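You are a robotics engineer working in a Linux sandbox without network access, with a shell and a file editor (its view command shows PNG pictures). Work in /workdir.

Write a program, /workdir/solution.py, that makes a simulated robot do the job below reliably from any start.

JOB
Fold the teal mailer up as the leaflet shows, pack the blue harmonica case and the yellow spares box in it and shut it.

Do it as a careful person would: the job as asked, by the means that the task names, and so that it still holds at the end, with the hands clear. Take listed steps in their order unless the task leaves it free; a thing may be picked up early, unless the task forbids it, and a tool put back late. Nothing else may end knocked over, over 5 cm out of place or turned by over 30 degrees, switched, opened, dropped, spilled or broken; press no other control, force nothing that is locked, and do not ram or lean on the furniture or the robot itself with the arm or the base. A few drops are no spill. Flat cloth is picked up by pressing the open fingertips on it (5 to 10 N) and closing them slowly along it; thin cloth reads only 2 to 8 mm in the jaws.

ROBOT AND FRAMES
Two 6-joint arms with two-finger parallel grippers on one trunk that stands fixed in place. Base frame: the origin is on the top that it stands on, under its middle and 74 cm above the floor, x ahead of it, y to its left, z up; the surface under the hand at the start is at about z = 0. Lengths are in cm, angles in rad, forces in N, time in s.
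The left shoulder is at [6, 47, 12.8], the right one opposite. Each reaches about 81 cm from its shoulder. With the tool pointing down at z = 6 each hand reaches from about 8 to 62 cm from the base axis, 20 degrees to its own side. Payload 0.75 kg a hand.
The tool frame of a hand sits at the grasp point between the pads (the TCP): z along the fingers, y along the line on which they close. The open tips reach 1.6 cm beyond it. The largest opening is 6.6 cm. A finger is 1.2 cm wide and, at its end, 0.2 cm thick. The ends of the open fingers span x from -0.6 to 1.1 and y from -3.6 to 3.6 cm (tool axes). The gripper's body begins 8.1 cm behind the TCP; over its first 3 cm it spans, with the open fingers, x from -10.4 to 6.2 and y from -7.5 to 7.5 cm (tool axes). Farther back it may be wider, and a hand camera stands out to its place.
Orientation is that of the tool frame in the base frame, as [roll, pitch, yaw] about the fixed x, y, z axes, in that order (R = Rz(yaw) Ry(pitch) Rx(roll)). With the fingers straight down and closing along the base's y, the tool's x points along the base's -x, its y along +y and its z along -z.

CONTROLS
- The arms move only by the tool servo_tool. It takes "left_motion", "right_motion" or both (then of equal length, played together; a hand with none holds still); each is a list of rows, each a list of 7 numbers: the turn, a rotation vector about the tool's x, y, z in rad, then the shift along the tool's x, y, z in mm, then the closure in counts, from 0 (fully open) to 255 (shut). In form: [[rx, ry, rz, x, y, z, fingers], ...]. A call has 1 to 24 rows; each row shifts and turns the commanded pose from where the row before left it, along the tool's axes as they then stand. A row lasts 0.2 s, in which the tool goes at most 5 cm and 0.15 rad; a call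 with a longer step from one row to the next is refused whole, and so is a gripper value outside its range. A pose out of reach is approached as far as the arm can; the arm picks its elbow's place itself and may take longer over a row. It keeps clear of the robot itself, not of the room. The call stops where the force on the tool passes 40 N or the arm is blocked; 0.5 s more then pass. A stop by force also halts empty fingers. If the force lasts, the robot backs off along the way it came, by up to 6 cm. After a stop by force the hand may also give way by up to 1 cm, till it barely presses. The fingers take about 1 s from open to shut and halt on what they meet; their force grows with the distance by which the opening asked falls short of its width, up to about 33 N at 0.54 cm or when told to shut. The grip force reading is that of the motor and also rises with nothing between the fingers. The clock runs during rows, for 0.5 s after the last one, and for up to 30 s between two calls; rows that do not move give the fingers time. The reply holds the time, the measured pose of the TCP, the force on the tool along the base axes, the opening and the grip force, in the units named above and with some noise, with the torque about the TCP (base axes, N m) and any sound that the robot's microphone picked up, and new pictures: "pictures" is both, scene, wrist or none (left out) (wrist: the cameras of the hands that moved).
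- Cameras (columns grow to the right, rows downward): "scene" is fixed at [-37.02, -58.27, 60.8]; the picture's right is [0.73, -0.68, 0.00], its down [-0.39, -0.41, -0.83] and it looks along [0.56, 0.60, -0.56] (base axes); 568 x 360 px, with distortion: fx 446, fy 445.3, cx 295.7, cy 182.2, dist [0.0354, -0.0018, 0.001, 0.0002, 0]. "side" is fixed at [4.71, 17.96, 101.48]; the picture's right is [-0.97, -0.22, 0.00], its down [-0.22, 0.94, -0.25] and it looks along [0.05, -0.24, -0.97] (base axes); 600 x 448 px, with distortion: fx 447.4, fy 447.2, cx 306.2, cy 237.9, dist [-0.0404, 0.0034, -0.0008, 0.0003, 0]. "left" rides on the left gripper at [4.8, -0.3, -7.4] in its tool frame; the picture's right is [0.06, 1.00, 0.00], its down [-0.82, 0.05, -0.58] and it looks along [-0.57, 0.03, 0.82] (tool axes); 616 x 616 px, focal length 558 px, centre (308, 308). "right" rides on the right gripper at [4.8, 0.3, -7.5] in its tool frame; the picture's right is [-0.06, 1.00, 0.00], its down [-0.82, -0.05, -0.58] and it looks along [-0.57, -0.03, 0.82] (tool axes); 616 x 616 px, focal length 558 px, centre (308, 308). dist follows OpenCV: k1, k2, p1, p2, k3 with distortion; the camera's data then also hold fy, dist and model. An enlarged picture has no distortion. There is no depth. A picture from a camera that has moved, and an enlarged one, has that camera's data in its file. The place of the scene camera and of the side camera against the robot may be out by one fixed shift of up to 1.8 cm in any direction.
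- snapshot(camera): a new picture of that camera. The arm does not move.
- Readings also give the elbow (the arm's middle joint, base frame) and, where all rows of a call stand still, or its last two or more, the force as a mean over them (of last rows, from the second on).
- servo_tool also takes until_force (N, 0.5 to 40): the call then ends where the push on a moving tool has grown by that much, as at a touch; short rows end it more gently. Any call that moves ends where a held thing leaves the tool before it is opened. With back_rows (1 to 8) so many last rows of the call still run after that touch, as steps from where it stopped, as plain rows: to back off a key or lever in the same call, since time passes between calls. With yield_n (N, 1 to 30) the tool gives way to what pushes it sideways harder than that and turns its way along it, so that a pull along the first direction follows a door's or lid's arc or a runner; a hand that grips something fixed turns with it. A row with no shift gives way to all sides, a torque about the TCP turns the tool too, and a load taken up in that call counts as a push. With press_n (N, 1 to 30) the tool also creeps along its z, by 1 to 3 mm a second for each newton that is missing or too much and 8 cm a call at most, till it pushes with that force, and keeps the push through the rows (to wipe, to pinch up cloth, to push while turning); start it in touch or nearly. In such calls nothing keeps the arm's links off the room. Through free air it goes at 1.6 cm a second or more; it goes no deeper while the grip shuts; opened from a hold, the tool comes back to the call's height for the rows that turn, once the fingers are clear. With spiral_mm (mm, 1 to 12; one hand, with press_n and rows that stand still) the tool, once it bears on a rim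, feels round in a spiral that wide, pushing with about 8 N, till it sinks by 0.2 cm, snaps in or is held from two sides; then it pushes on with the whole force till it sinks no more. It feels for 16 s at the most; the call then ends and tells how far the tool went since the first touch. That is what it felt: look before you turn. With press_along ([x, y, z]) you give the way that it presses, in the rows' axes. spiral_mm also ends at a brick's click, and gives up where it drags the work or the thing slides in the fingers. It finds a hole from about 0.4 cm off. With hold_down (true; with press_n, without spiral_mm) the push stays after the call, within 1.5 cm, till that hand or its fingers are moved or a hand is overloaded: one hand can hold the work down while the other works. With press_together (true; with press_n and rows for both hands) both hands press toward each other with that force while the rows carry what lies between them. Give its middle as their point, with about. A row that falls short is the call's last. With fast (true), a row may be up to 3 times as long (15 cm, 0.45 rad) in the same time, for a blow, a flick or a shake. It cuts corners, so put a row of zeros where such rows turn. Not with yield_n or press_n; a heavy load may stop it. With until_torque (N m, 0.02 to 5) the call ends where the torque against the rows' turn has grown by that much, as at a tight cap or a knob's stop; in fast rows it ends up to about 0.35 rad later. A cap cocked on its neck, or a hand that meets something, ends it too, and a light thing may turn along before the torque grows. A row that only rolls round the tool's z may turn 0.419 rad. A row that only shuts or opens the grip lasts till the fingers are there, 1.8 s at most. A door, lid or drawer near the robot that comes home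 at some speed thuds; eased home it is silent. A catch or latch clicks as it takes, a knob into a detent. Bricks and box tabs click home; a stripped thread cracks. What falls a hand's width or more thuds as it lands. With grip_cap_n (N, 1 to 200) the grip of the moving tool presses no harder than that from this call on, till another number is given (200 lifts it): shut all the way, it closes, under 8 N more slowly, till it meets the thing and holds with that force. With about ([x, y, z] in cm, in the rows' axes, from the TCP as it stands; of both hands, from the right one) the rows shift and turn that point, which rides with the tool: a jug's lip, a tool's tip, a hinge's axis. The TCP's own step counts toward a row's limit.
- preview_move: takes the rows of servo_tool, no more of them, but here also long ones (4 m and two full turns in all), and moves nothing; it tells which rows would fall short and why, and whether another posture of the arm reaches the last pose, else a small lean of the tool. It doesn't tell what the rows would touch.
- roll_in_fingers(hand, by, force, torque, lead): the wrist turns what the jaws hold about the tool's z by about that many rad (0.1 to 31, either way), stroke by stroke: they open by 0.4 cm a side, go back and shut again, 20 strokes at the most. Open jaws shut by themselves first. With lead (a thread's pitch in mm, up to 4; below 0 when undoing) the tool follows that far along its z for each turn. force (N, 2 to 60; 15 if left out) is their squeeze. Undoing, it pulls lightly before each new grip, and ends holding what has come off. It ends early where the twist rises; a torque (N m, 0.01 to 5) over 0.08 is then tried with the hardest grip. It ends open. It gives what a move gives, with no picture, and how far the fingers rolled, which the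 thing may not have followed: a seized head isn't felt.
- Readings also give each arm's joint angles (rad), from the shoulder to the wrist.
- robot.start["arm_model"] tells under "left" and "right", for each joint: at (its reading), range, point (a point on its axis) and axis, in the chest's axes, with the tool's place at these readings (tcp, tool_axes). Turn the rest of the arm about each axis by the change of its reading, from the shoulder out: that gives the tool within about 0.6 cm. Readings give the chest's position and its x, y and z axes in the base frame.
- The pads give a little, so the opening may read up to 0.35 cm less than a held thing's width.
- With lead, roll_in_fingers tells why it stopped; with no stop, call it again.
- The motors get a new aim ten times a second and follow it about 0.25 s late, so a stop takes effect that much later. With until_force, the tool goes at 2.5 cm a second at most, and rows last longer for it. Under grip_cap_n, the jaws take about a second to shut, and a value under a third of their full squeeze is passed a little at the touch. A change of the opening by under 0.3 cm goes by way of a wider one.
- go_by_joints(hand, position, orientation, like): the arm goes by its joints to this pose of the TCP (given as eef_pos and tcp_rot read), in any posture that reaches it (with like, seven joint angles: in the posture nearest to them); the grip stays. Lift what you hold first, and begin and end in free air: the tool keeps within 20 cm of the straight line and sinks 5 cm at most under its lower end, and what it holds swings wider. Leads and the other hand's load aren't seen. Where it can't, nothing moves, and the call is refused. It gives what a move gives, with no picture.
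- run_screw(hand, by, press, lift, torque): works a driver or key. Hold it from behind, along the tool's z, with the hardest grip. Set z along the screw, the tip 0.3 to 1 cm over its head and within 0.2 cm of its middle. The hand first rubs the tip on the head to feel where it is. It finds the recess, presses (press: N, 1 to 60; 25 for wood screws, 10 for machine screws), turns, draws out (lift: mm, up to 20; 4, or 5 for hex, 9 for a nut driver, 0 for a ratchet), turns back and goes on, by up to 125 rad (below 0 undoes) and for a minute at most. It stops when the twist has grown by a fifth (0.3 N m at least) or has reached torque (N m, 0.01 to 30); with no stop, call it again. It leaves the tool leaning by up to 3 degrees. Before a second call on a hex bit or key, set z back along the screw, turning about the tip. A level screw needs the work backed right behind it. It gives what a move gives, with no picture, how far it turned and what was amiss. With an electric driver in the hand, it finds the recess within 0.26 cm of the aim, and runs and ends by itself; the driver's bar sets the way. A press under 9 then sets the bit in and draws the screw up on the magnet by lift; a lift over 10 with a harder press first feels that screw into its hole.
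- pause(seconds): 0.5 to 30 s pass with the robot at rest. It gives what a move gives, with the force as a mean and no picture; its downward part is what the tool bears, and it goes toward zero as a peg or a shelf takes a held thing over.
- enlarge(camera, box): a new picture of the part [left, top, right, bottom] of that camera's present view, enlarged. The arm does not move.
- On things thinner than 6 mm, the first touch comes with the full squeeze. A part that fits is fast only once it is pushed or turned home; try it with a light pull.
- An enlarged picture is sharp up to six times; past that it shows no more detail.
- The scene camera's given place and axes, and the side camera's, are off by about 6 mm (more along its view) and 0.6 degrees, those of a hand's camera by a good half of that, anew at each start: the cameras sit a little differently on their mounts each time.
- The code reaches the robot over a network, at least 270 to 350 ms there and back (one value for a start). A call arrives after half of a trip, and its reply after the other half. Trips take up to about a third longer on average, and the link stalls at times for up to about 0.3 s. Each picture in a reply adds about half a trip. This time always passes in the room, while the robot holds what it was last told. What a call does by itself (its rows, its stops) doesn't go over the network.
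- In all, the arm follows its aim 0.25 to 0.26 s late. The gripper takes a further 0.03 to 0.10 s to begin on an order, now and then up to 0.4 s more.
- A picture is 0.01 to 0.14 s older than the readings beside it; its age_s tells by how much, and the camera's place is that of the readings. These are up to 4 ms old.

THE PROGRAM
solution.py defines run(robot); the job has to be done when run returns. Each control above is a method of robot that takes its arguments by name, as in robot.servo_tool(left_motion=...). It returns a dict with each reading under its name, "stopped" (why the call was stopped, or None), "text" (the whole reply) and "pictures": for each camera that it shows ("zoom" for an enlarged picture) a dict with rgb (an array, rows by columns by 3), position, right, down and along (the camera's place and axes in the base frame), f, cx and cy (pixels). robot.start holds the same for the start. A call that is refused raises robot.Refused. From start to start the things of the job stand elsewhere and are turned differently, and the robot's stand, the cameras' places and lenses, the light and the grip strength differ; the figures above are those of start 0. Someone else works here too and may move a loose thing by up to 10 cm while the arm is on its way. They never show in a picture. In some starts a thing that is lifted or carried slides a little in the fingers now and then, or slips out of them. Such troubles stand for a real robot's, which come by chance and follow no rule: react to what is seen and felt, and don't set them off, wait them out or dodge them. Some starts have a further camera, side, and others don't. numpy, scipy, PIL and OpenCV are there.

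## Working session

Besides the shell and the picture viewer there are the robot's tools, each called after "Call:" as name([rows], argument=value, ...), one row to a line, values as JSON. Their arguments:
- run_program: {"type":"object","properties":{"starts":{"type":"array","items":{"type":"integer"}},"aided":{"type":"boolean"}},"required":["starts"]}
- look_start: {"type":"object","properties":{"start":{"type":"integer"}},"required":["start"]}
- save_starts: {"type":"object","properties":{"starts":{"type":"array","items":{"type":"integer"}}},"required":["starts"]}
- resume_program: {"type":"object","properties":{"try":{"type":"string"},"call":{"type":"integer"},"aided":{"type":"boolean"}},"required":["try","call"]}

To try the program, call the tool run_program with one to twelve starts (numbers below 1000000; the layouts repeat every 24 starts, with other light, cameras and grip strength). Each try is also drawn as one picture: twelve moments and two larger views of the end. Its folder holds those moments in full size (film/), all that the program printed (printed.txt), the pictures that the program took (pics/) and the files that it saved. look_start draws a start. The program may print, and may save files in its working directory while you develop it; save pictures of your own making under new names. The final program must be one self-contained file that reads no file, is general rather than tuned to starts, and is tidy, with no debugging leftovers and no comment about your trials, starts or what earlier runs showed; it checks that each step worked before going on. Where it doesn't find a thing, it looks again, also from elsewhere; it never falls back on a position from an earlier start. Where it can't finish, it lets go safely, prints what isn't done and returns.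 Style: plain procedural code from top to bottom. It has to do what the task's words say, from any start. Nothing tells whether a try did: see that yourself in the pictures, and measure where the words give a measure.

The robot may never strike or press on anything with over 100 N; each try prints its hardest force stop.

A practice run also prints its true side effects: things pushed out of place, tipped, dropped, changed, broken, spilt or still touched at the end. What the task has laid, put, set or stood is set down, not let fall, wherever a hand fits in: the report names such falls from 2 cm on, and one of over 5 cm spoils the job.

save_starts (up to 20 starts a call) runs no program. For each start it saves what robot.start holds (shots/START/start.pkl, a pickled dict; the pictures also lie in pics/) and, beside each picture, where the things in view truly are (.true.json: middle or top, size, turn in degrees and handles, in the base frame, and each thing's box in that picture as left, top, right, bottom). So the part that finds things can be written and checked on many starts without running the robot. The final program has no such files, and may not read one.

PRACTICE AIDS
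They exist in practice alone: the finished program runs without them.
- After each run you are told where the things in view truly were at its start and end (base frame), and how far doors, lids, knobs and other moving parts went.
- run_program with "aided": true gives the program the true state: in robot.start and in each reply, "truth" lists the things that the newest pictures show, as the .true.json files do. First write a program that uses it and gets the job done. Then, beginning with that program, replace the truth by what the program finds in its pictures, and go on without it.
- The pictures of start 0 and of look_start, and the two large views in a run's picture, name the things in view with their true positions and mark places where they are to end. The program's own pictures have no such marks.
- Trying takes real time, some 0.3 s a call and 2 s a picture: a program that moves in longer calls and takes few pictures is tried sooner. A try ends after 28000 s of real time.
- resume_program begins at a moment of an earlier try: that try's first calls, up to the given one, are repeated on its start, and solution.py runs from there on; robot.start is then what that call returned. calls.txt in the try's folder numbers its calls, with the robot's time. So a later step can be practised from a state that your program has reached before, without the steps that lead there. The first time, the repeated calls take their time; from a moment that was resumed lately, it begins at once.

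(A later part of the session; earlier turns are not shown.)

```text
truly, at the start (base frame, cm): teal mailer middle [11.0, -18.4, 0.2], turned -93.0 degrees; blue harmonica case middle [12.3, 27.1, 1.8], turned -75.0 degrees; teal mailer inside top [11.4, -18.4, 0.3], turned -93.0 degrees; yellow spares box middle [5.3, 25.2, 1.3], turned -75.0 degrees; teal mailer left lid wing middle [30.0, -7.5, 0.2], turned to 0.0 degrees (shut 90.0, open 0.0); teal mailer lid middle [29.4, -19.4, 0.2], turned to -0.0 degrees (shut 90.0, open 0.0); teal mailer left back ear middle [20.8, -6.4, 0.2], turned to 0.0 degrees (shut 90.0, open 0.0); red patch lead middle [41.2, 24.2, 0.3]; teal mailer back wall middle [20.3, -18.9, 0.2], turned to -0.0 degrees (shut 90.0, open 0.0); red plug middle [50.9, 21.8, 0.6], turned -90.0 degrees; teal mailer tuck flap middle [38.1, -19.9, 0.2], turned to -0.0 degrees (shut 90.0, open 0.0); red plug middle [50.9, 26.4, 0.6], turned -90.0 degrees; teal mailer left outer wall middle [11.8, -4.4, 0.2], turned to -0.0 degrees (shut 90.0, open 0.0); teal mailer left wall top middle [12.0, -0.4, 0.2], turned to 0.0 degrees (shut 90.0, open 0.0); teal mailer right lid wing middle [28.6, -31.3, 0.2], turned to 0.0 degrees (shut 90.0, open 0.0); teal mailer right back ear middle [19.4, -31.4, 0.2], turned to 0.0 degrees (shut 90.0, open 0.0)
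truly, at the end (base frame, cm): teal mailer middle [24.6, -2.2, 0.2], turned -91.0 degrees; blue harmonica case middle [23.4, -2.0, 1.7], turned -91.0 degrees; teal mailer inside top [25.0, -2.2, 0.3], turned -91.0 degrees; yellow spares box middle [28.2, -2.1, 1.2], turned -91.0 degrees; teal mailer left wall top middle [24.7, 7.8, 7.5], turned to 87.0 degrees (shut 90.0, open 0.0); teal mailer left outer wall middle [24.7, 8.2, 3.8], turned to 89.6 degrees (shut 90.0, open 0.0); teal mailer left lid wing middle [24.9, 7.0, 4.5], turned to 89.2 degrees (shut 90.0, open 0.0); teal mailer left back ear middle [27.8, 7.8, 3.6], turned to 89.5 degrees (shut 90.0, open 0.0); teal mailer left inner wall middle [24.7, 7.5, 3.9], turned to 92.4 degrees (shut 90.0, open 0.0); teal mailer left front ear middle [21.2, 7.9, 3.9], turned to 89.5 degrees (shut 90.0, open 0.0); red patch lead middle [41.2, 24.2, 0.3]; teal mailer lid middle [24.7, -2.2, 7.2], turned to 91.5 degrees (shut 90.0, open 0.0); trackball ball middle [25.9, -57.1, 3.1], turned 85.0 degrees; teal mailer back wall middle [30.2, -2.3, 3.8], turned to 90.8 degrees (shut 90.0, open 0.0); goods tray middle [8.8, 26.1, 0.6], turned -165.0 degrees; small white dish middle [25.9, -57.1, 1.0], turned -95.0 degrees
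truly, parts that move: teal mailer left lid wing turns from 90 (shut) to 0 (open) degrees: 0 at the start, -9.1 to 106 on the way, 89.2 at the end; teal mailer lid turns from 90 (shut) to 0 (open) degrees: -0 at the start, -1.5 to 92.1 on the way, 91.5 at the end; teal mailer left back ear turns from 90 (shut) to 0 (open) degrees: 0 at the start, -42.3 to 145.7 on the way, 89.5 at the end; teal mailer back wall turns from 90 (shut) to 0 (open) degrees: -0 at the start, -0 to 148.6 on the way, 90.8 at the end; teal mailer tuck flap turns from 90 (shut) to 0 (open) degrees: -0 at the start, -0.1 to 108.5 on the way, 88 at the end; teal mailer left outer wall turns from 90 (shut) to 0 (open) degrees: -0 at the start, -0.1 to 90.2 on the way, 89.6 at the end; teal mailer left wall top turns from 90 (shut) to 0 (open) degrees: 0 at the start, 0 to 97.3 on the way, 87 at the end; teal mailer right lid wing turns from 90 (shut) to 0 (open) degrees: 0 at the start, -0.6 to 106.4 on the way, 89.2 at the end
The mailer is folded, packed and shut.

start 173: the program ran to its end; ended at 930 s after 501 calls; force stops 0; side effects: none; picture: runs/074_start173/film.png
truly, at the start (base frame, cm): teal mailer middle [13.2, -13.6, 0.2], turned -102.0 degrees; blue harmonica case middle [14.0, 24.6, 1.8], turned 0.0 degrees; teal mailer inside top [13.6, -13.7, 0.3], turned -102.0 degrees; yellow spares box middle [14.0, 17.4, 1.3], turned 0.0 degrees; mailer leaflet middle [54.9, -21.2, 13.3], turned -87.0 degrees; teal mailer tuck flap middle [39.9, -19.0, 0.2], turned to -0.0 degrees (shut 90.0, open 0.0); red patch lead middle [41.2, 24.2, 0.3]; teal mailer lid middle [31.3, -17.3, 0.2], turned to -0.0 degrees (shut 90.0, open 0.0); teal mailer left lid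 wing middle [33.6, -5.6, 0.2], turned to 0.0 degrees (shut 90.0, open 0.0); red plug middle [50.9, 21.8, 0.6], turned -90.0 degrees; red plug middle [50.9, 26.4, 0.6], turned -90.0 degrees; teal mailer back wall middle [22.4, -15.5, 0.2], turned to -0.0 degrees (shut 90.0, open 0.0); teal mailer right lid wing middle [28.9, -28.9, 0.2], turned to 0.0 degrees (shut 90.0, open 0.0); red t-shirt middle [39.7, 43.3, 4.8], its own corners (two of the hem, then the upper outer ends) [[39.0, 52.7, 0.7], [41.7, 42.3, 0.6], [26.8, 51.3, 1.6], [45.7, 50.2, 0.5]], the middle of its top edge [36.5, 32.2, 0.8], 12% lying open; teal mailer left back ear middle [24.7, -3.2, 0.2], turned to 0.0 degrees (shut 90.0, open 0.0); white tub middle [37.5, 42.5, 4.3], turned -90.0 degrees
truly, at the end (base frame, cm): teal mailer middle [24.8, -2.9, 0.2], turned -91.0 degrees; blue harmonica case middle [23.5, -3.1, 1.7], turned 89.0 degrees; teal mailer inside top [25.2, -2.9, 0.3], turned -91.0 degrees; yellow spares box middle [28.3, -2.8, 1.2], turned 89.0 degrees; teal mailer left wall top middle [25.0, 7.1, 7.5], turned to 85.6 degrees (shut 90.0, open 0.0); teal mailer left outer wall middle [25.0, 7.4, 3.8], turned to 89.6 degrees (shut 90.0, open 0.0); teal mailer left lid wing middle [25.4, 6.3, 4.5], turned to 89.2 degrees (shut 90.0, open 0.0); teal mailer left back ear middle [28.2, 7.0, 3.7], turned to 89.5 degrees (shut 90.0, open 0.0); teal mailer left inner wall middle [24.9, 6.7, 3.9], turned to 93.9 degrees (shut 90.0, open 0.0); teal mailer left front ear middle [21.8, 7.2, 3.7], turned to 89.5 degrees (shut 90.0, open 0.0); goods tray middle [14.0, 21.0, 0.6], turned -90.0 degrees; red patch lead middle [41.2, 24.2, 0.3]; trackball ball middle [25.4, -56.4, 3.1], turned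 113.0 degrees; teal mailer lid middle [25.1, -2.9, 7.2], turned to 93.7 degrees (shut 90.0, open 0.0); small white dish middle [25.4, -56.4, 1.0], turned -67.0 degrees; teal mailer back wall middle [30.5, -3.0, 3.8], turned to 88.7 degrees (shut 90.0, open 0.0)
truly, parts that move: teal mailer tuck flap turns from 90 (shut) to 0 (open) degrees: -0 at the start, -0 to 108.8 on the way, 85.7 at the end; teal mailer lid turns from 90 (shut) to 0 (open) degrees: -0 at the start, -2.5 to 93.9 on the way, 93.7 at the end; teal mailer left lid wing turns from 90 (shut) to 0 (open) degrees: 0 at the start, -12 to 106.3 on the way, 89.2 at the end; teal mailer back wall turns from 90 (shut) to 0 (open) degrees: -0 at the start, -0 to 149.6 on the way, 88.7 at the end; teal mailer right lid wing turns from 90 (shut) to 0 (open) degrees: 0 at the start, -0.9 to 106.1 on the way, 89.2 at the end; teal mailer left back ear turns from 90 (shut) to 0 (open) degrees: 0 at the start, -43.1 to 154.1 on the way, 89.5 at the end; teal mailer left inner wall turns from 90 (shut) to 0 (open) degrees: 0 at the start, 0 to 109.1 on the way, 93.9 at the end; teal mailer left wall top turns from 90 (shut) to 0 (open) degrees: 0 at the start, 0 to 98 on the way, 85.6 at the end
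The mailer is folded, packed and shut.

start 174: the program ran to its end; ended at 965 s after 514 calls; force stops 0; side effects: none; picture: runs/074_start174/film.png
truly, at the start (base frame, cm): teal mailer middle [12.6, -20.5, 0.2], turned -127.0 degrees; blue harmonica case middle [8.1, 26.2, 1.8], turned -1.0 degrees; teal mailer inside top [12.9, -20.8, 0.3], turned -127.0 degrees; yellow spares box middle [7.9, 19.0, 1.3], turned -1.0 degrees; teal mailer left inner wall middle [25.8, -3.1, 0.2], turned to 0.0 degrees (shut 90.0, open 0.0); teal mailer left wall top middle [23.4, -6.2, 0.2], turned to 0.0 degrees (shut 90.0, open 0.0); mailer leaflet middle [55.6, -11.4, 13.3], turned -94.0 degrees; teal mailer left outer wall middle [21.0, -9.4, 0.2], turned to -0.0 degrees (shut 90.0, open 0.0); teal mailer left back ear middle [27.4, -16.1, 0.2], turned to 0.0 degrees (shut 90.0, open 0.0); red patch lead middle [41.2, 24.2, 0.3]; teal mailer left front ear middle [12.8, -5.0, 0.2], turned to -0.0 degrees (shut 90.0, open 0.0); red plug middle [50.9, 21.9, 0.6], turned -90.0 degrees; teal mailer left lid wing middle [34.4, -22.1, 0.2], turned to 0.0 degrees (shut 90.0, open 0.0); teal mailer back wall middle [20.0, -26.1, 0.2], turned to -0.0 degrees (shut 90.0, open 0.0); teal mailer lid middle [27.2, -31.7, 0.2], turned to -0.0 degrees (shut 90.0, open 0.0); red plug middle [50.9, 26.4, 0.6], turned -90.0 degrees
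truly, at the end (base frame, cm): teal mailer middle [24.3, -3.1, 0.2], turned -91.0 degrees; blue harmonica case middle [23.0, -3.1, 1.7], turned 88.0 degrees; teal mailer inside top [24.7, -3.1, 0.3], turned -91.0 degrees; yellow spares box middle [27.7, -3.2, 1.2], turned 88.0 degrees; teal mailer left wall top middle [24.5, 7.0, 7.5], turned to 84.7 degrees (shut 90.0, open 0.0); teal mailer left outer wall middle [24.5, 7.3, 3.8], turned to 89.6 degrees (shut 90.0, open 0.0); teal mailer left lid wing middle [24.8, 6.2, 4.5], turned to 89.2 degrees (shut 90.0, open 0.0); teal mailer left back ear middle [27.6, 6.9, 3.7], turned to 89.5 degrees (shut 90.0, open 0.0); teal mailer left inner wall middle [24.5, 6.6, 3.9], turned to 94.7 degrees (shut 90.0, open 0.0); teal mailer left front ear middle [21.4, 7.0, 3.7], turned to 89.5 degrees (shut 90.0, open 0.0); red patch lead middle [41.2, 24.2, 0.3]; trackball ball middle [27.8, -56.3, 3.1], turned 64.0 degrees; teal mailer lid middle [24.4, -3.1, 7.2], turned to 92.2 degrees (shut 90.0, open 0.0); goods tray middle [8.0, 22.6, 0.6], turned -91.0 degrees; small white dish middle [27.8, -56.3, 1.0], turned -116.0 degrees; teal mailer right wall top middle [24.0, -13.1, 7.5], turned to 84.9 degrees (shut 90.0, open 0.0)
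truly, parts that move: teal mailer left inner wall turns from 90 (shut) to 0 (open) degrees: 0 at the start, 0 to 110.2 on the way, 94.7 at the end; teal mailer left wall top turns from 90 (shut) to 0 (open) degrees: 0 at the start, 0 to 98.4 on the way, 84.7 at the end; teal mailer left outer wall turns from 90 (shut) to 0 (open) degrees: -0 at the start, -0.1 to 90.3 on the way, 89.6 at the end; teal mailer left back ear turns from 90 (shut) to 0 (open) degrees: 0 at the start, -42.4 to 153.4 on the way, 89.5 at the end; teal mailer left front ear turns from 90 (shut) to 0 (open) degrees: -0 at the start, -26.7 to 142.8 on the way, 89.5 at the end; teal mailer left lid wing turns from 90 (shut) to 0 (open) degrees: 0 at the start, -10 to 107.4 on the way, 89.2 at the end; teal mailer back wall turns from 90 (shut) to 0 (open) degrees: -0 at the start, -0 to 148.5 on the way, 90.2 at the end; teal mailer lid turns from 90 (shut) to 0 (open) degrees: -0 at the start, -4.2 to 92.3 on the way, 92.2 at the end
The mailer is folded, packed and shut.

start 175: the program ran to its end; ended at 984 s after 535 calls; force stops 0; side effects: none; picture: runs/074_start175/film.png
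truly, at the start (base frame, cm): teal mailer middle [6.5, -17.9, 0.2], turned -71.0 degrees; blue harmonica case middle [8.1, 23.8, 1.8], turned -7.0 degrees; teal mailer inside top [6.9, -17.7, 0.3], turned -71.0 degrees; yellow spares box middle [7.2, 16.6, 1.3], turned -7.0 degrees; teal mailer tuck flap middle [32.3, -9.1, 0.2], turned to -0.0 degrees (shut 90.0, open 0.0); mailer leaflet middle [56.7, -3.8, 13.3], turned -96.0 degrees; teal mailer left lid wing middle [20.1, -0.7, 0.2], turned to 0.0 degrees (shut 90.0, open 0.0); teal mailer lid middle [24.0, -11.9, 0.2], turned to -0.0 degrees (shut 90.0, open 0.0); red patch lead middle [41.2, 24.2, 0.3]; teal mailer right lid wing middle [27.8, -23.2, 0.2], turned to 0.0 degrees (shut 90.0, open 0.0); teal mailer left back ear middle [11.2, -3.1, 0.2], turned to 0.0 degrees (shut 90.0, open 0.0); red plug middle [50.9, 21.9, 0.6], turned -90.0 degrees; teal mailer right back ear middle [19.2, -26.8, 0.2], turned to 0.0 degrees (shut 90.0, open 0.0); teal mailer back wall middle [15.3, -14.9, 0.2], turned to -0.0 degrees (shut 90.0, open 0.0); red plug middle [50.9, 26.4, 0.6], turned -90.0 degrees; teal mailer right inner wall middle [13.6, -38.6, 0.2], turned to 0.0 degrees (shut 90.0, open 0.0)
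truly, at the end (base frame, cm): teal mailer middle [23.6, -3.1, 0.2], turned -91.0 degrees; blue harmonica case middle [22.4, -3.2, 1.7], turned 87.0 degrees; teal mailer inside top [24.0, -3.1, 0.3], turned -91.0 degrees; yellow spares box middle [27.1, -3.2, 1.2], turned -91.0 degrees; teal mailer left wall top middle [23.7, 6.9, 7.5], turned to 85.9 degrees (shut 90.0, open 0.0); teal mailer left outer wall middle [23.7, 7.2, 3.8], turned to 89.6 degrees (shut 90.0, open 0.0); teal mailer left lid wing middle [23.9, 6.1, 4.5], turned to 89.2 degrees (shut 90.0, open 0.0); teal mailer left back ear middle [26.8, 6.8, 3.6], turned to 89.5 degrees (shut 90.0, open 0.0); teal mailer left inner wall middle [23.7, 6.5, 3.9], turned to 93.5 degrees (shut 90.0, open 0.0); teal mailer left front ear middle [20.5, 6.9, 3.7], turned to 89.5 degrees (shut 90.0, open 0.0); trackball ball middle [22.4, -55.1, 3.1], turned 74.0 degrees; red patch lead middle [41.2, 24.2, 0.3]; teal mailer lid middle [23.6, -3.1, 7.2], turned to 91.6 degrees (shut 90.0, open 0.0); small white dish middle [22.4, -55.1, 1.0], turned -106.0 degrees; goods tray middle [7.7, 20.2, 0.6], turned -97.0 degrees; teal mailer back wall middle [29.2, -3.2, 3.8], turned to 90.8 degrees (shut 90.0, open 0.0)
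truly, parts that move: teal mailer tuck flap turns from 90 (shut) to 0 (open) degrees: -0 at the start, -0 to 107.2 on the way, 88.1 at the end; teal mailer left lid wing turns from 90 (shut) to 0 (open) degrees: 0 at the start, -10.2 to 105.8 on the way, 89.2 at the end; teal mailer lid turns from 90 (shut) to 0 (open) degrees: -0 at the start, -1.5 to 93.8 on the way, 91.6 at the end; teal mailer right lid wing turns from 90 (shut) to 0 (open) degrees: 0 at the start, -1.4 to 106 on the way, 89.2 at the end; teal mailer left back ear turns from 90 (shut) to 0 (open) degrees: 0 at the start, -42.1 to 147.8 on the way, 89.5 at the end; teal mailer right back ear turns from 90 (shut) to 0 (open) degrees: 0 at the start, -28.7 to 146.9 on the way, 89.5 at the end; teal mailer back wall turns from 90 (shut) to 0 (open) degrees: -0 at the start, -0 to 148.7 on the way, 90.8 at the end; teal mailer right inner wall turns from 90 (shut) to 0 (open) degrees: 0 at the start, 0 to 98.8 on the way, 92.3 at the end
The mailer is folded, packed and shut.

start 176: the program ran to its end; ended at 998 s after 572 calls; force stops 0; side effects: none; picture: runs/074_start176/film.png
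truly, at the start (base frame, cm): teal mailer middle [10.0, -18.7, 0.2], turned -60.0 degrees; blue harmonica case middle [13.8, 27.0, 1.8], turned -78.0 degrees; teal mailer inside top [10.3, -18.5, 0.3], turned -60.0 degrees; yellow spares box middle [6.8, 25.4, 1.3], turned -78.0 degrees; teal mailer right lid wing middle [31.9, -19.9, 0.2], turned to 0.0 degrees (shut 90.0, open 0.0); red patch lead middle [41.2, 24.2, 0.3]; mailer leaflet middle [55.4, -21.7, 13.3], turned -102.0 degrees; teal mailer right back ear middle [24.2, -25.0, 0.2], turned to 0.0 degrees (shut 90.0, open 0.0); red plug middle [50.9, 21.8, 0.6], turned -90.0 degrees; red plug middle [50.9, 26.4, 0.6], turned -90.0 degrees; teal mailer lid middle [26.0, -9.5, 0.2], turned to -0.0 degrees (shut 90.0, open 0.0); teal mailer tuck flap middle [33.6, -5.2, 0.2], turned to -0.0 degrees (shut 90.0, open 0.0); teal mailer back wall middle [18.1, -14.1, 0.2], turned to -0.0 degrees (shut 90.0, open 0.0); teal mailer right outer wall middle [16.9, -30.9, 0.2], turned to -0.0 degrees (shut 90.0, open 0.0); teal mailer right wall top middle [18.9, -34.3, 0.2], turned to 0.0 degrees (shut 90.0, open 0.0); teal mailer right inner wall middle [20.9, -37.7, 0.2], turned to 0.0 degrees (shut 90.0, open 0.0)
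truly, at the end (base frame, cm): teal mailer middle [24.5, -2.5, 0.2], turned -91.0 degrees; blue harmonica case middle [23.1, -2.5, 1.7], turned -92.0 degrees; teal mailer inside top [24.9, -2.5, 0.3], turned -91.0 degrees; yellow spares box middle [28.1, -2.6, 1.2], turned -91.0 degrees; teal mailer left wall top middle [24.7, 7.6, 7.5], turned to 85.7 degrees (shut 90.0, open 0.0); teal mailer left outer wall middle [24.7, 7.9, 3.8], turned to 89.6 degrees (shut 90.0, open 0.0); teal mailer left lid wing middle [25.0, 6.8, 4.5], turned to 89.2 degrees (shut 90.0, open 0.0); teal mailer left back ear middle [27.8, 7.5, 3.6], turned to 89.5 degrees (shut 90.0, open 0.0); teal mailer left inner wall middle [24.7, 7.2, 3.9], turned to 93.7 degrees (shut 90.0, open 0.0); teal mailer left front ear middle [21.6, 7.6, 3.7], turned to 89.5 degrees (shut 90.0, open 0.0); red patch lead middle [41.2, 24.2, 0.3]; trackball ball middle [25.9, -55.3, 3.1], turned 88.0 degrees; teal mailer lid middle [24.6, -2.5, 7.2], turned to 91.8 degrees (shut 90.0, open 0.0); small white dish middle [25.9, -55.3, 1.0], turned -92.0 degrees; goods tray middle [10.3, 26.2, 0.6], turned -168.0 degrees; teal mailer back wall middle [30.2, -2.6, 3.8], turned to 90.6 degrees (shut 90.0, open 0.0)
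truly, parts that move: teal mailer right lid wing turns from 90 (shut) to 0 (open) degrees: 0 at the start, -1.7 to 107 on the way, 89.2 at the end; teal mailer right back ear turns from 90 (shut) to 0 (open) degrees: 0 at the start, -27.8 to 147.8 on the way, 89.5 at the end; teal mailer lid turns from 90 (shut) to 0 (open) degrees: -0 at the start, -2.2 to 91.9 on the way, 91.8 at the end; teal mailer tuck flap turns from 90 (shut) to 0 (open) degrees: -0 at the start, -0 to 108 on the way, 87.8 at the end; teal mailer back wall turns from 90 (shut) to 0 (open) degrees: -0 at the start, -0 to 148.4 on the way, 90.6 at the end; teal mailer right outer wall turns from 90 (shut) to 0 (open) degrees: -0 at the start, -5.1 to 90.3 on the way, 89.6 at the end; teal mailer right wall top turns from 90 (shut) to 0 (open) degrees: 0 at the start, -0.4 to 97.1 on the way, 85.3 at the end; teal mailer right inner wall turns from 90 (shut) to 0 (open) degrees: 0 at the start, 0 to 98 on the way, 94.1 at the end
The mailer is folded, packed and shut.

start 177: the program ran to its end; ended at 916 s after 494 calls; force stops 0; side effects: none; picture: runs/074_start177/film.png
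truly, at the start (base frame, cm): teal mailer middle [12.3, -14.1, 0.2], turned -93.0 degrees; blue harmonica case middle [12.8, 26.3, 1.8], turned -109.0 degrees; teal mailer inside top [12.7, -14.2, 0.3], turned -93.0 degrees; yellow spares box middle [6.0, 28.7, 1.3], turned -109.0 degrees; red patch lead middle [41.2, 24.2, 0.3]; red t-shirt middle [39.7, 43.3, 4.8], its own corners (two of the hem, then the upper outer ends) [[39.0, 52.7, 0.7], [41.7, 42.3, 0.6], [26.8, 51.3, 1.6], [45.7, 50.2, 0.5]], the middle of its top edge [36.5, 32.2, 0.8], 12% lying open; red plug middle [50.9, 26.4, 0.6], turned -90.0 degrees; white tub middle [37.5, 42.5, 4.3], turned -90.0 degrees; red plug middle [50.9, 21.8, 0.6], turned -90.0 degrees; teal mailer left lid wing middle [31.2, -3.1, 0.2], turned to 0.0 degrees (shut 90.0, open 0.0); teal mailer left back ear middle [22.0, -2.1, 0.2], turned to 0.0 degrees (shut 90.0, open 0.0); teal mailer lid middle [30.7, -15.0, 0.2], turned to -0.0 degrees (shut 90.0, open 0.0); teal mailer back wall middle [21.6, -14.6, 0.2], turned to -0.0 degrees (shut 90.0, open 0.0); teal mailer tuck flap middle [39.5, -15.5, 0.2], turned to -0.0 degrees (shut 90.0, open 0.0); teal mailer left outer wall middle [13.0, -0.2, 0.2], turned to -0.0 degrees (shut 90.0, open 0.0); teal mailer left wall top middle [13.2, 3.8, 0.2], turned to 0.0 degrees (shut 90.0, open 0.0)
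truly, at the end (base frame, cm): teal mailer middle [24.5, -3.1, 0.2], turned -90.0 degrees; blue harmonica case middle [23.3, -3.0, 1.7], turned -91.0 degrees; teal mailer inside top [24.9, -3.1, 0.3], turned -90.0 degrees; yellow spares box middle [27.6, -3.1, 1.2], turned -92.0 degrees; teal mailer left wall top middle [24.6, 6.9, 7.5], turned to 85.2 degrees (shut 90.0, open 0.0); teal mailer left outer wall middle [24.6, 7.3, 3.8], turned to 89.6 degrees (shut 90.0, open 0.0); teal mailer left lid wing middle [24.8, 6.2, 4.5], turned to 89.2 degrees (shut 90.0, open 0.0); teal mailer left back ear middle [27.7, 6.9, 3.6], turned to 89.5 degrees (shut 90.0, open 0.0); teal mailer left inner wall middle [24.6, 6.6, 3.9], turned to 94.2 degrees (shut 90.0, open 0.0); teal mailer left front ear middle [21.5, 7.0, 3.7], turned to 89.5 degrees (shut 90.0, open 0.0); red patch lead middle [41.2, 24.2, 0.3]; trackball ball middle [25.6, -55.0, 3.1], turned 108.0 degrees; teal mailer lid middle [24.6, -3.1, 7.2], turned to 91.4 degrees (shut 90.0, open 0.0); small white dish middle [25.6, -55.0, 1.0], turned -72.0 degrees; teal mailer right wall top middle [24.5, -13.1, 7.5], turned to 85.7 degrees (shut 90.0, open 0.0); teal mailer back wall middle [30.1, -3.1, 3.8], turned to 91.0 degrees (shut 90.0, open 0.0)
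truly, parts that move: teal mailer left lid wing turns from 90 (shut) to 0 (open) degrees: 0 at the start, -7.8 to 106 on the way, 89.2 at the end; teal mailer left back ear turns from 90 (shut) to 0 (open) degrees: 0 at the start, -42.3 to 150.9 on the way, 89.5 at the end; teal mailer lid turns from 90 (shut) to 0 (open) degrees: -0 at the start, -1.1 to 92.3 on the way, 91.4 at the end; teal mailer back wall turns from 90 (shut) to 0 (open) degrees: -0 at the start, -0 to 149.7 on the way, 91 at the end; teal mailer tuck flap turns from 90 (shut) to 0 (open) degrees: -0 at the start, -0 to 105.7 on the way, 88.3 at the end; teal mailer left outer wall turns from 90 (shut) to 0 (open) degrees: -0 at the start, -0.1 to 90.3 on the way, 89.6 at the end; teal mailer left wall top turns from 90 (shut) to 0 (open) degrees: 0 at the start, 0 to 99.4 on the way, 85.2 at the end; teal mailer left inner wall turns from 90 (shut) to 0 (open) degrees: 0 at the start, 0 to 110.2 on the way, 94.2 at the end
The mailer is folded, packed and shut.

start 178: the program ran to its end; ended at 961 s after 493 calls; force stops 0; side effects: none; picture: runs/074_start178/film.png
truly, at the start (base frame, cm): teal mailer middle [6.3, -16.3, 0.2], turned -92.0 degrees; blue harmonica case middle [8.7, 24.0, 1.8], turned -103.0 degrees; teal mailer inside top [6.7, -16.4, 0.3], turned -92.0 degrees; yellow spares box middle [1.6, 25.6, 1.3], turned -103.0 degrees; mailer leaflet middle [50.3, -12.8, 13.3], turned -80.0 degrees; teal mailer tuck flap middle [33.5, -17.3, 0.2], turned to -0.0 degrees (shut 90.0, open 0.0); teal mailer lid middle [24.7, -17.0, 0.2], turned to -0.0 degrees (shut 90.0, open 0.0); teal mailer left lid wing middle [25.1, -5.1, 0.2], turned to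 0.0 degrees (shut 90.0, open 0.0); red patch lead middle [36.2, 24.2, 0.3]; red plug middle [45.9, 21.8, 0.6], turned -90.0 degrees; teal mailer back wall middle [15.6, -16.7, 0.2], turned to -0.0 degrees (shut 90.0, open 0.0); teal mailer right lid wing middle [24.2, -28.9, 0.2], turned to 0.0 degrees (shut 90.0, open 0.0); teal mailer left back ear middle [15.8, -4.1, 0.2], turned to 0.0 degrees (shut 90.0, open 0.0); teal mailer right back ear middle [15.0, -29.2, 0.2], turned to 0.0 degrees (shut 90.0, open 0.0); teal mailer left outer wall middle [6.7, -2.3, 0.2], turned to -0.0 degrees (shut 90.0, open 0.0); teal mailer left inner wall middle [7.0, 5.6, 0.2], turned to 0.0 degrees (shut 90.0, open 0.0)
truly, at the end (base frame, cm): teal mailer middle [25.0, -2.6, 0.2], turned -91.0 degrees; blue harmonica case middle [23.6, -2.2, 1.7], turned -92.0 degrees; teal mailer inside top [25.4, -2.6, 0.3], turned -91.0 degrees; yellow spares box middle [28.6, -2.8, 1.2], turned -91.0 degrees; teal mailer left wall top middle [25.3, 7.4, 7.5], turned to 85.3 degrees (shut 90.0, open 0.0); teal mailer left outer wall middle [25.3, 7.8, 3.8], turned to 89.6 degrees (shut 90.0, open 0.0); teal mailer left lid wing middle [25.5, 6.6, 4.5], turned to 89.2 degrees (shut 90.0, open 0.0); teal mailer left back ear middle [28.3, 7.3, 3.6], turned to 89.5 degrees (shut 90.0, open 0.0); teal mailer left inner wall middle [25.3, 7.1, 3.9], turned to 94.1 degrees (shut 90.0, open 0.0); teal mailer left front ear middle [22.1, 7.5, 3.7], turned to 89.5 degrees (shut 90.0, open 0.0); red patch lead middle [36.2, 24.2, 0.3]; trackball ball middle [22.1, -54.9, 3.1], turned 57.0 degrees; teal mailer lid middle [25.1, -2.6, 7.2], turned to 91.4 degrees (shut 90.0, open 0.0); small white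 dish middle [22.1, -54.9, 1.0], turned -123.0 degrees; red plug middle [45.9, 21.8, 0.6], turned -90.0 degrees; teal mailer back wall middle [30.6, -2.7, 3.8], turned to 91.0 degrees (shut 90.0, open 0.0)
truly, parts that move: teal mailer tuck flap turns from 90 (shut) to 0 (open) degrees: -0 at the start, -0.9 to 108.7 on the way, 88.2 at the end; teal mailer lid turns from 90 (shut) to 0 (open) degrees: -0 at the start, -2.4 to 92.4 on the way, 91.4 at the end; teal mailer left lid wing turns from 90 (shut) to 0 (open) degrees: 0 at the start, -12.8 to 106.8 on the way, 89.2 at the end; teal mailer back wall turns from 90 (shut) to 0 (open) degrees: -0 at the start, -0 to 148.9 on the way, 91 at the end; teal mailer right lid wing turns from 90 (shut) to 0 (open) degrees: 0 at the start, -1.5 to 108.5 on the way, 89.2 at the end; teal mailer left back ear turns from 90 (shut) to 0 (open) degrees: 0 at the start, -42.8 to 152.7 on the way, 89.5 at the end; teal mailer right back ear turns from 90 (shut) to 0 (open) degrees: 0 at the start, -29.4 to 150.7 on the way, 89.5 at the end; teal mailer left outer wall turns from 90 (shut) to 0 (open) degrees: -0 at the start, -0.1 to 90.3 on the way, 89.6 at the end
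The mailer is folded, packed and shut.

start 179: the program ran to its end; ended at 911 s after 475 calls; force stops 0; side effects: none; picture: runs/074_start179/film.png
truly, at the start (base frame, cm): teal mailer middle [12.6, -20.1, 0.2], turned -87.0 degrees; blue harmonica case middle [7.7, 25.2, 1.8], turned 91.0 degrees; teal mailer inside top [13.0, -20.0, 0.3], turned -87.0 degrees; yellow spares box middle [14.9, 25.3, 1.3], turned 91.0 degrees; teal mailer lid middle [31.0, -19.1, 0.2], turned to -0.0 degrees (shut 90.0, open 0.0); teal mailer tuck flap middle [39.8, -18.7, 0.2], turned to -0.0 degrees (shut 90.0, open 0.0); teal mailer right lid wing middle [31.6, -31.0, 0.2], turned to 0.0 degrees (shut 90.0, open 0.0); red patch lead middle [41.2, 24.2, 0.3]; teal mailer back wall middle [21.9, -19.6, 0.2], turned to -0.0 degrees (shut 90.0, open 0.0); teal mailer right back ear middle [22.4, -32.1, 0.2], turned to 0.0 degrees (shut 90.0, open 0.0); mailer leaflet middle [55.6, -8.8, 13.3], turned -90.0 degrees; teal mailer left lid wing middle [30.4, -7.2, 0.2], turned to 0.0 degrees (shut 90.0, open 0.0); red plug middle [50.9, 21.9, 0.6], turned -90.0 degrees; red plug middle [50.9, 26.4, 0.6], turned -90.0 degrees; teal mailer left back ear middle [21.1, -7.1, 0.2], turned to 0.0 degrees (shut 90.0, open 0.0); teal mailer left inner wall middle [11.5, 1.8, 0.2], turned to 0.0 degrees (shut 90.0, open 0.0)
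truly, at the end (base frame, cm): teal mailer middle [25.0, -2.8, 0.2], turned -92.0 degrees; blue harmonica case middle [23.7, -2.7, 1.7], turned 87.0 degrees; teal mailer inside top [25.4, -2.8, 0.3], turned -92.0 degrees; yellow spares box middle [28.5, -2.8, 1.2], turned 88.0 degrees; teal mailer left wall top middle [25.3, 7.2, 7.5], turned to 86.0 degrees (shut 90.0, open 0.0); teal mailer left outer wall middle [25.3, 7.6, 3.8], turned to 89.6 degrees (shut 90.0, open 0.0); teal mailer left lid wing middle [25.5, 6.5, 4.5], turned to 89.2 degrees (shut 90.0, open 0.0); teal mailer left back ear middle [28.4, 7.1, 3.6], turned to 89.5 degrees (shut 90.0, open 0.0); teal mailer left inner wall middle [25.3, 6.9, 3.9], turned to 93.4 degrees (shut 90.0, open 0.0); teal mailer left front ear middle [22.1, 7.3, 3.7], turned to 89.5 degrees (shut 90.0, open 0.0); red patch lead middle [41.2, 24.2, 0.3]; trackball ball middle [29.0, -55.9, 3.1], turned 61.0 degrees; teal mailer lid middle [25.1, -2.8, 7.2], turned to 91.8 degrees (shut 90.0, open 0.0); goods tray middle [11.3, 25.3, 0.6], turned 1.0 degrees; small white dish middle [29.0, -55.9, 1.0], turned -119.0 degrees; teal mailer right wall top middle [24.7, -12.8, 7.5], turned to 85.4 degrees (shut 90.0, open 0.0)
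truly, parts that move: teal mailer lid turns from 90 (shut) to 0 (open) degrees: -0 at the start, -1.5 to 94.4 on the way, 91.8 at the end; teal mailer tuck flap turns from 90 (shut) to 0 (open) degrees: -0 at the start, -0 to 105 on the way, 87.8 at the end; teal mailer right lid wing turns from 90 (shut) to 0 (open) degrees: 0 at the start, -0.4 to 107 on the way, 89.2 at the end; teal mailer back wall turns from 90 (shut) to 0 (open) degrees: -0 at the start, -0 to 149.5 on the way, 90.6 at the end; teal mailer right back ear turns from 90 (shut) to 0 (open) degrees: 0 at the start, -33.5 to 152.3 on the way, 89.5 at the end; teal mailer left lid wing turns from 90 (shut) to 0 (open) degrees: 0 at the start, -7.8 to 106.6 on the way, 89.2 at the end; teal mailer left back ear turns from 90 (shut) to 0 (open) degrees: 0 at the start, -43.8 to 149.1 on the way, 89.5 at the end; teal mailer left inner wall turns from 90 (shut) to 0 (open) degrees: 0 at the start, 0 to 110.1 on the way, 93.4 at the end
The mailer is folded, packed and shut.

start 180: the program ran to its end; ended at 935 s after 500 calls; force stops 0; side effects: none; picture: runs/074_start180/film.png
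truly, at the start (base frame, cm): teal mailer middle [10.3, -16.6, 0.2], turned -100.0 degrees; blue harmonica case middle [13.0, 24.1, 1.8], turned 1.0 degrees; teal mailer inside top [10.7, -16.7, 0.3], turned -100.0 degrees; yellow spares box middle [13.1, 16.9, 1.3], turned 1.0 degrees; red patch lead middle [41.2, 24.2, 0.3]; teal mailer tuck flap middle [37.1, -21.3, 0.2], turned to -0.0 degrees (shut 90.0, open 0.0); teal mailer lid middle [28.5, -19.8, 0.2], turned to -0.0 degrees (shut 90.0, open 0.0); mailer leaflet middle [56.1, -18.2, 13.3], turned -83.0 degrees; teal mailer right lid wing middle [26.4, -31.5, 0.2], turned to 0.0 degrees (shut 90.0, open 0.0); teal mailer left lid wing middle [30.4, -8.0, 0.2], turned to 0.0 degrees (shut 90.0, open 0.0); red plug middle [50.9, 21.9, 0.6], turned -90.0 degrees; teal mailer left inner wall middle [14.0, 5.0, 0.2], turned to 0.0 degrees (shut 90.0, open 0.0); teal mailer left back ear middle [21.5, -5.8, 0.2], turned to 0.0 degrees (shut 90.0, open 0.0); teal mailer back wall middle [19.5, -18.2, 0.2], turned to -0.0 degrees (shut 90.0, open 0.0); goods tray middle [13.0, 20.5, 0.6], turned -89.0 degrees; red plug middle [50.9, 26.4, 0.6], turned -90.0 degrees
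truly, at the end (base frame, cm): teal mailer middle [25.5, -2.8, 0.2], turned -89.0 degrees; blue harmonica case middle [24.2, -3.0, 1.7], turned 90.0 degrees; teal mailer inside top [25.9, -2.8, 0.3], turned -89.0 degrees; yellow spares box middle [28.8, -2.5, 1.2], turned 92.0 degrees; teal mailer left wall top middle [25.4, 7.2, 7.5], turned to 86.8 degrees (shut 90.0, open 0.0); teal mailer left outer wall middle [25.4, 7.5, 3.8], turned to 89.6 degrees (shut 90.0, open 0.0); teal mailer left lid wing middle [25.6, 6.4, 4.5], turned to 89.2 degrees (shut 90.0, open 0.0); teal mailer left back ear middle [28.4, 7.2, 3.6], turned to 89.5 degrees (shut 90.0, open 0.0); teal mailer left inner wall middle [25.4, 6.8, 3.9], turned to 92.7 degrees (shut 90.0, open 0.0); teal mailer left front ear middle [22.2, 7.1, 3.7], turned to 89.5 degrees (shut 90.0, open 0.0); goods tray middle [13.0, 20.5, 0.6], turned -89.0 degrees; red patch lead middle [41.2, 24.2, 0.3]; trackball ball middle [24.1, -56.1, 3.1], turned 92.0 degrees; teal mailer lid middle [25.5, -2.8, 7.2], turned to 91.7 degrees (shut 90.0, open 0.0); small white dish middle [24.1, -56.1, 1.0], turned -88.0 degrees; teal mailer back wall middle [31.1, -2.8, 3.8], turned to 90.7 degrees (shut 90.0, open 0.0)
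truly, parts that move: teal mailer tuck flap turns from 90 (shut) to 0 (open) degrees: -0 at the start, -0 to 108.7 on the way, 87.9 at the end; teal mailer lid turns from 90 (shut) to 0 (open) degrees: -0 at the start, -2 to 91.8 on the way, 91.7 at the end; teal mailer right lid wing turns from 90 (shut) to 0 (open) degrees: 0 at the start, -0.7 to 106.2 on the way, 89.2 at the end; teal mailer left lid wing turns from 90 (shut) to 0 (open) degrees: 0 at the start, -11.9 to 109.4 on the way, 89.2 at the end; teal mailer left inner wall turns from 90 (shut) to 0 (open) degrees: 0 at the start, 0 to 108.9 on the way, 92.7 at the end; teal mailer left back ear turns from 90 (shut) to 0 (open) degrees: 0 at the start, -43.9 to 152.9 on the way, 89.5 at the end; teal mailer back wall turns from 90 (shut) to 0 (open) degrees: -0 at the start, -0 to 149.7 on the way, 90.7 at the end; teal mailer left wall top turns from 90 (shut) to 0 (open) degrees: 0 at the start, 0 to 99 on the way, 86.8 at the end
The mailer is folded, packed and shut.
```

```bash
cd /workdir && cmp solution.py dev/solution_074.py && echo same && python -m py_compile solution.py && wc -l solution.py && grep -nE "truth|open\(|imwrite|pickle|np\.load|np\.save" solution.py; ls runs | tail -14
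```

```text
same
1509 solution.py
073_start165
073_start166
074_start169
074_start170
074_start171
074_start172
074_start173
074_start174
074_start175
074_start176
074_start177
074_start178
074_start179
074_start180
```

View /workdir/runs/074_start173/film.png

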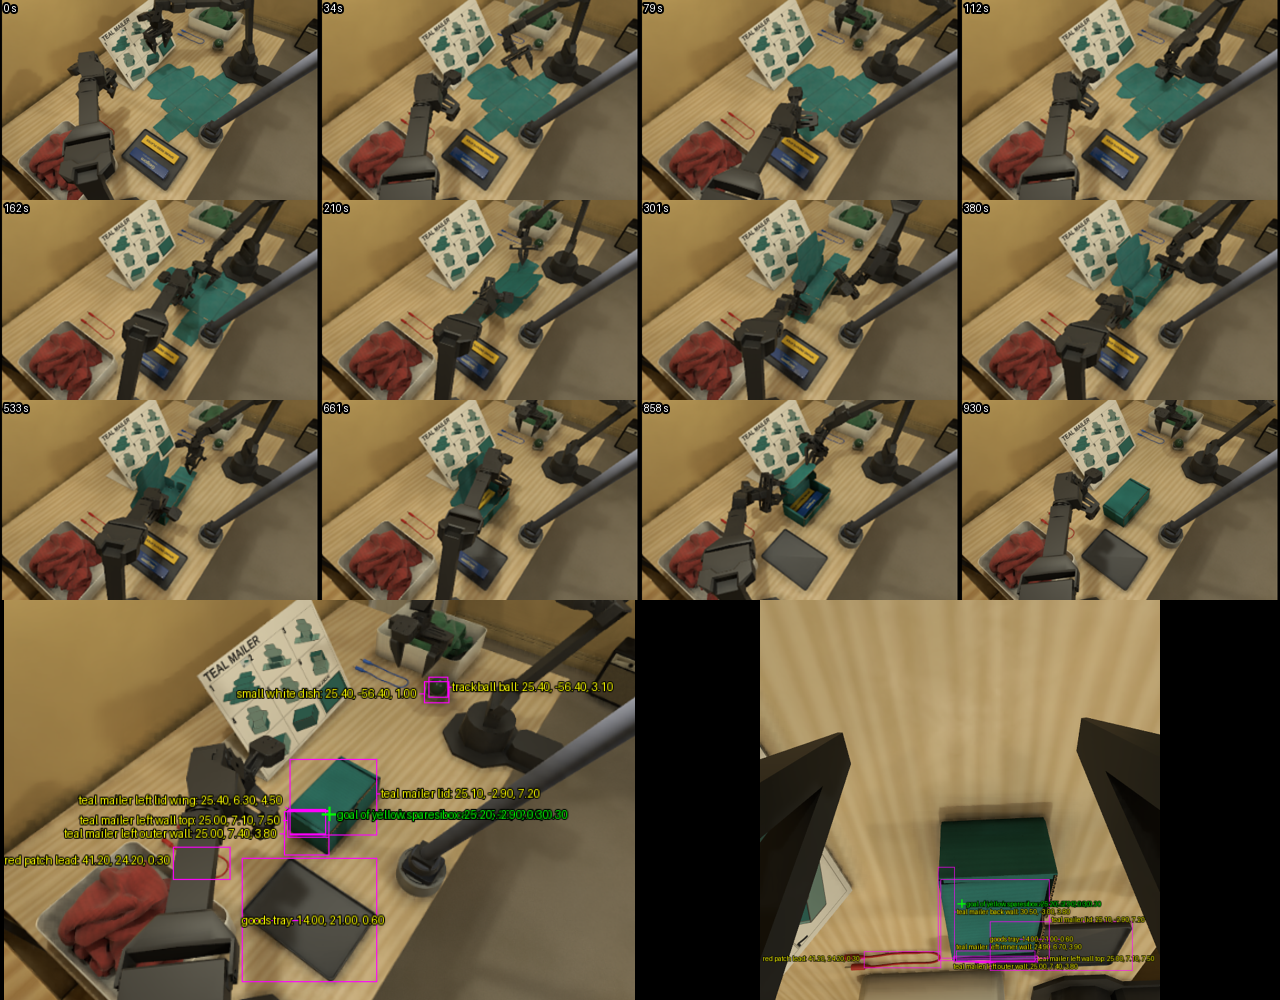

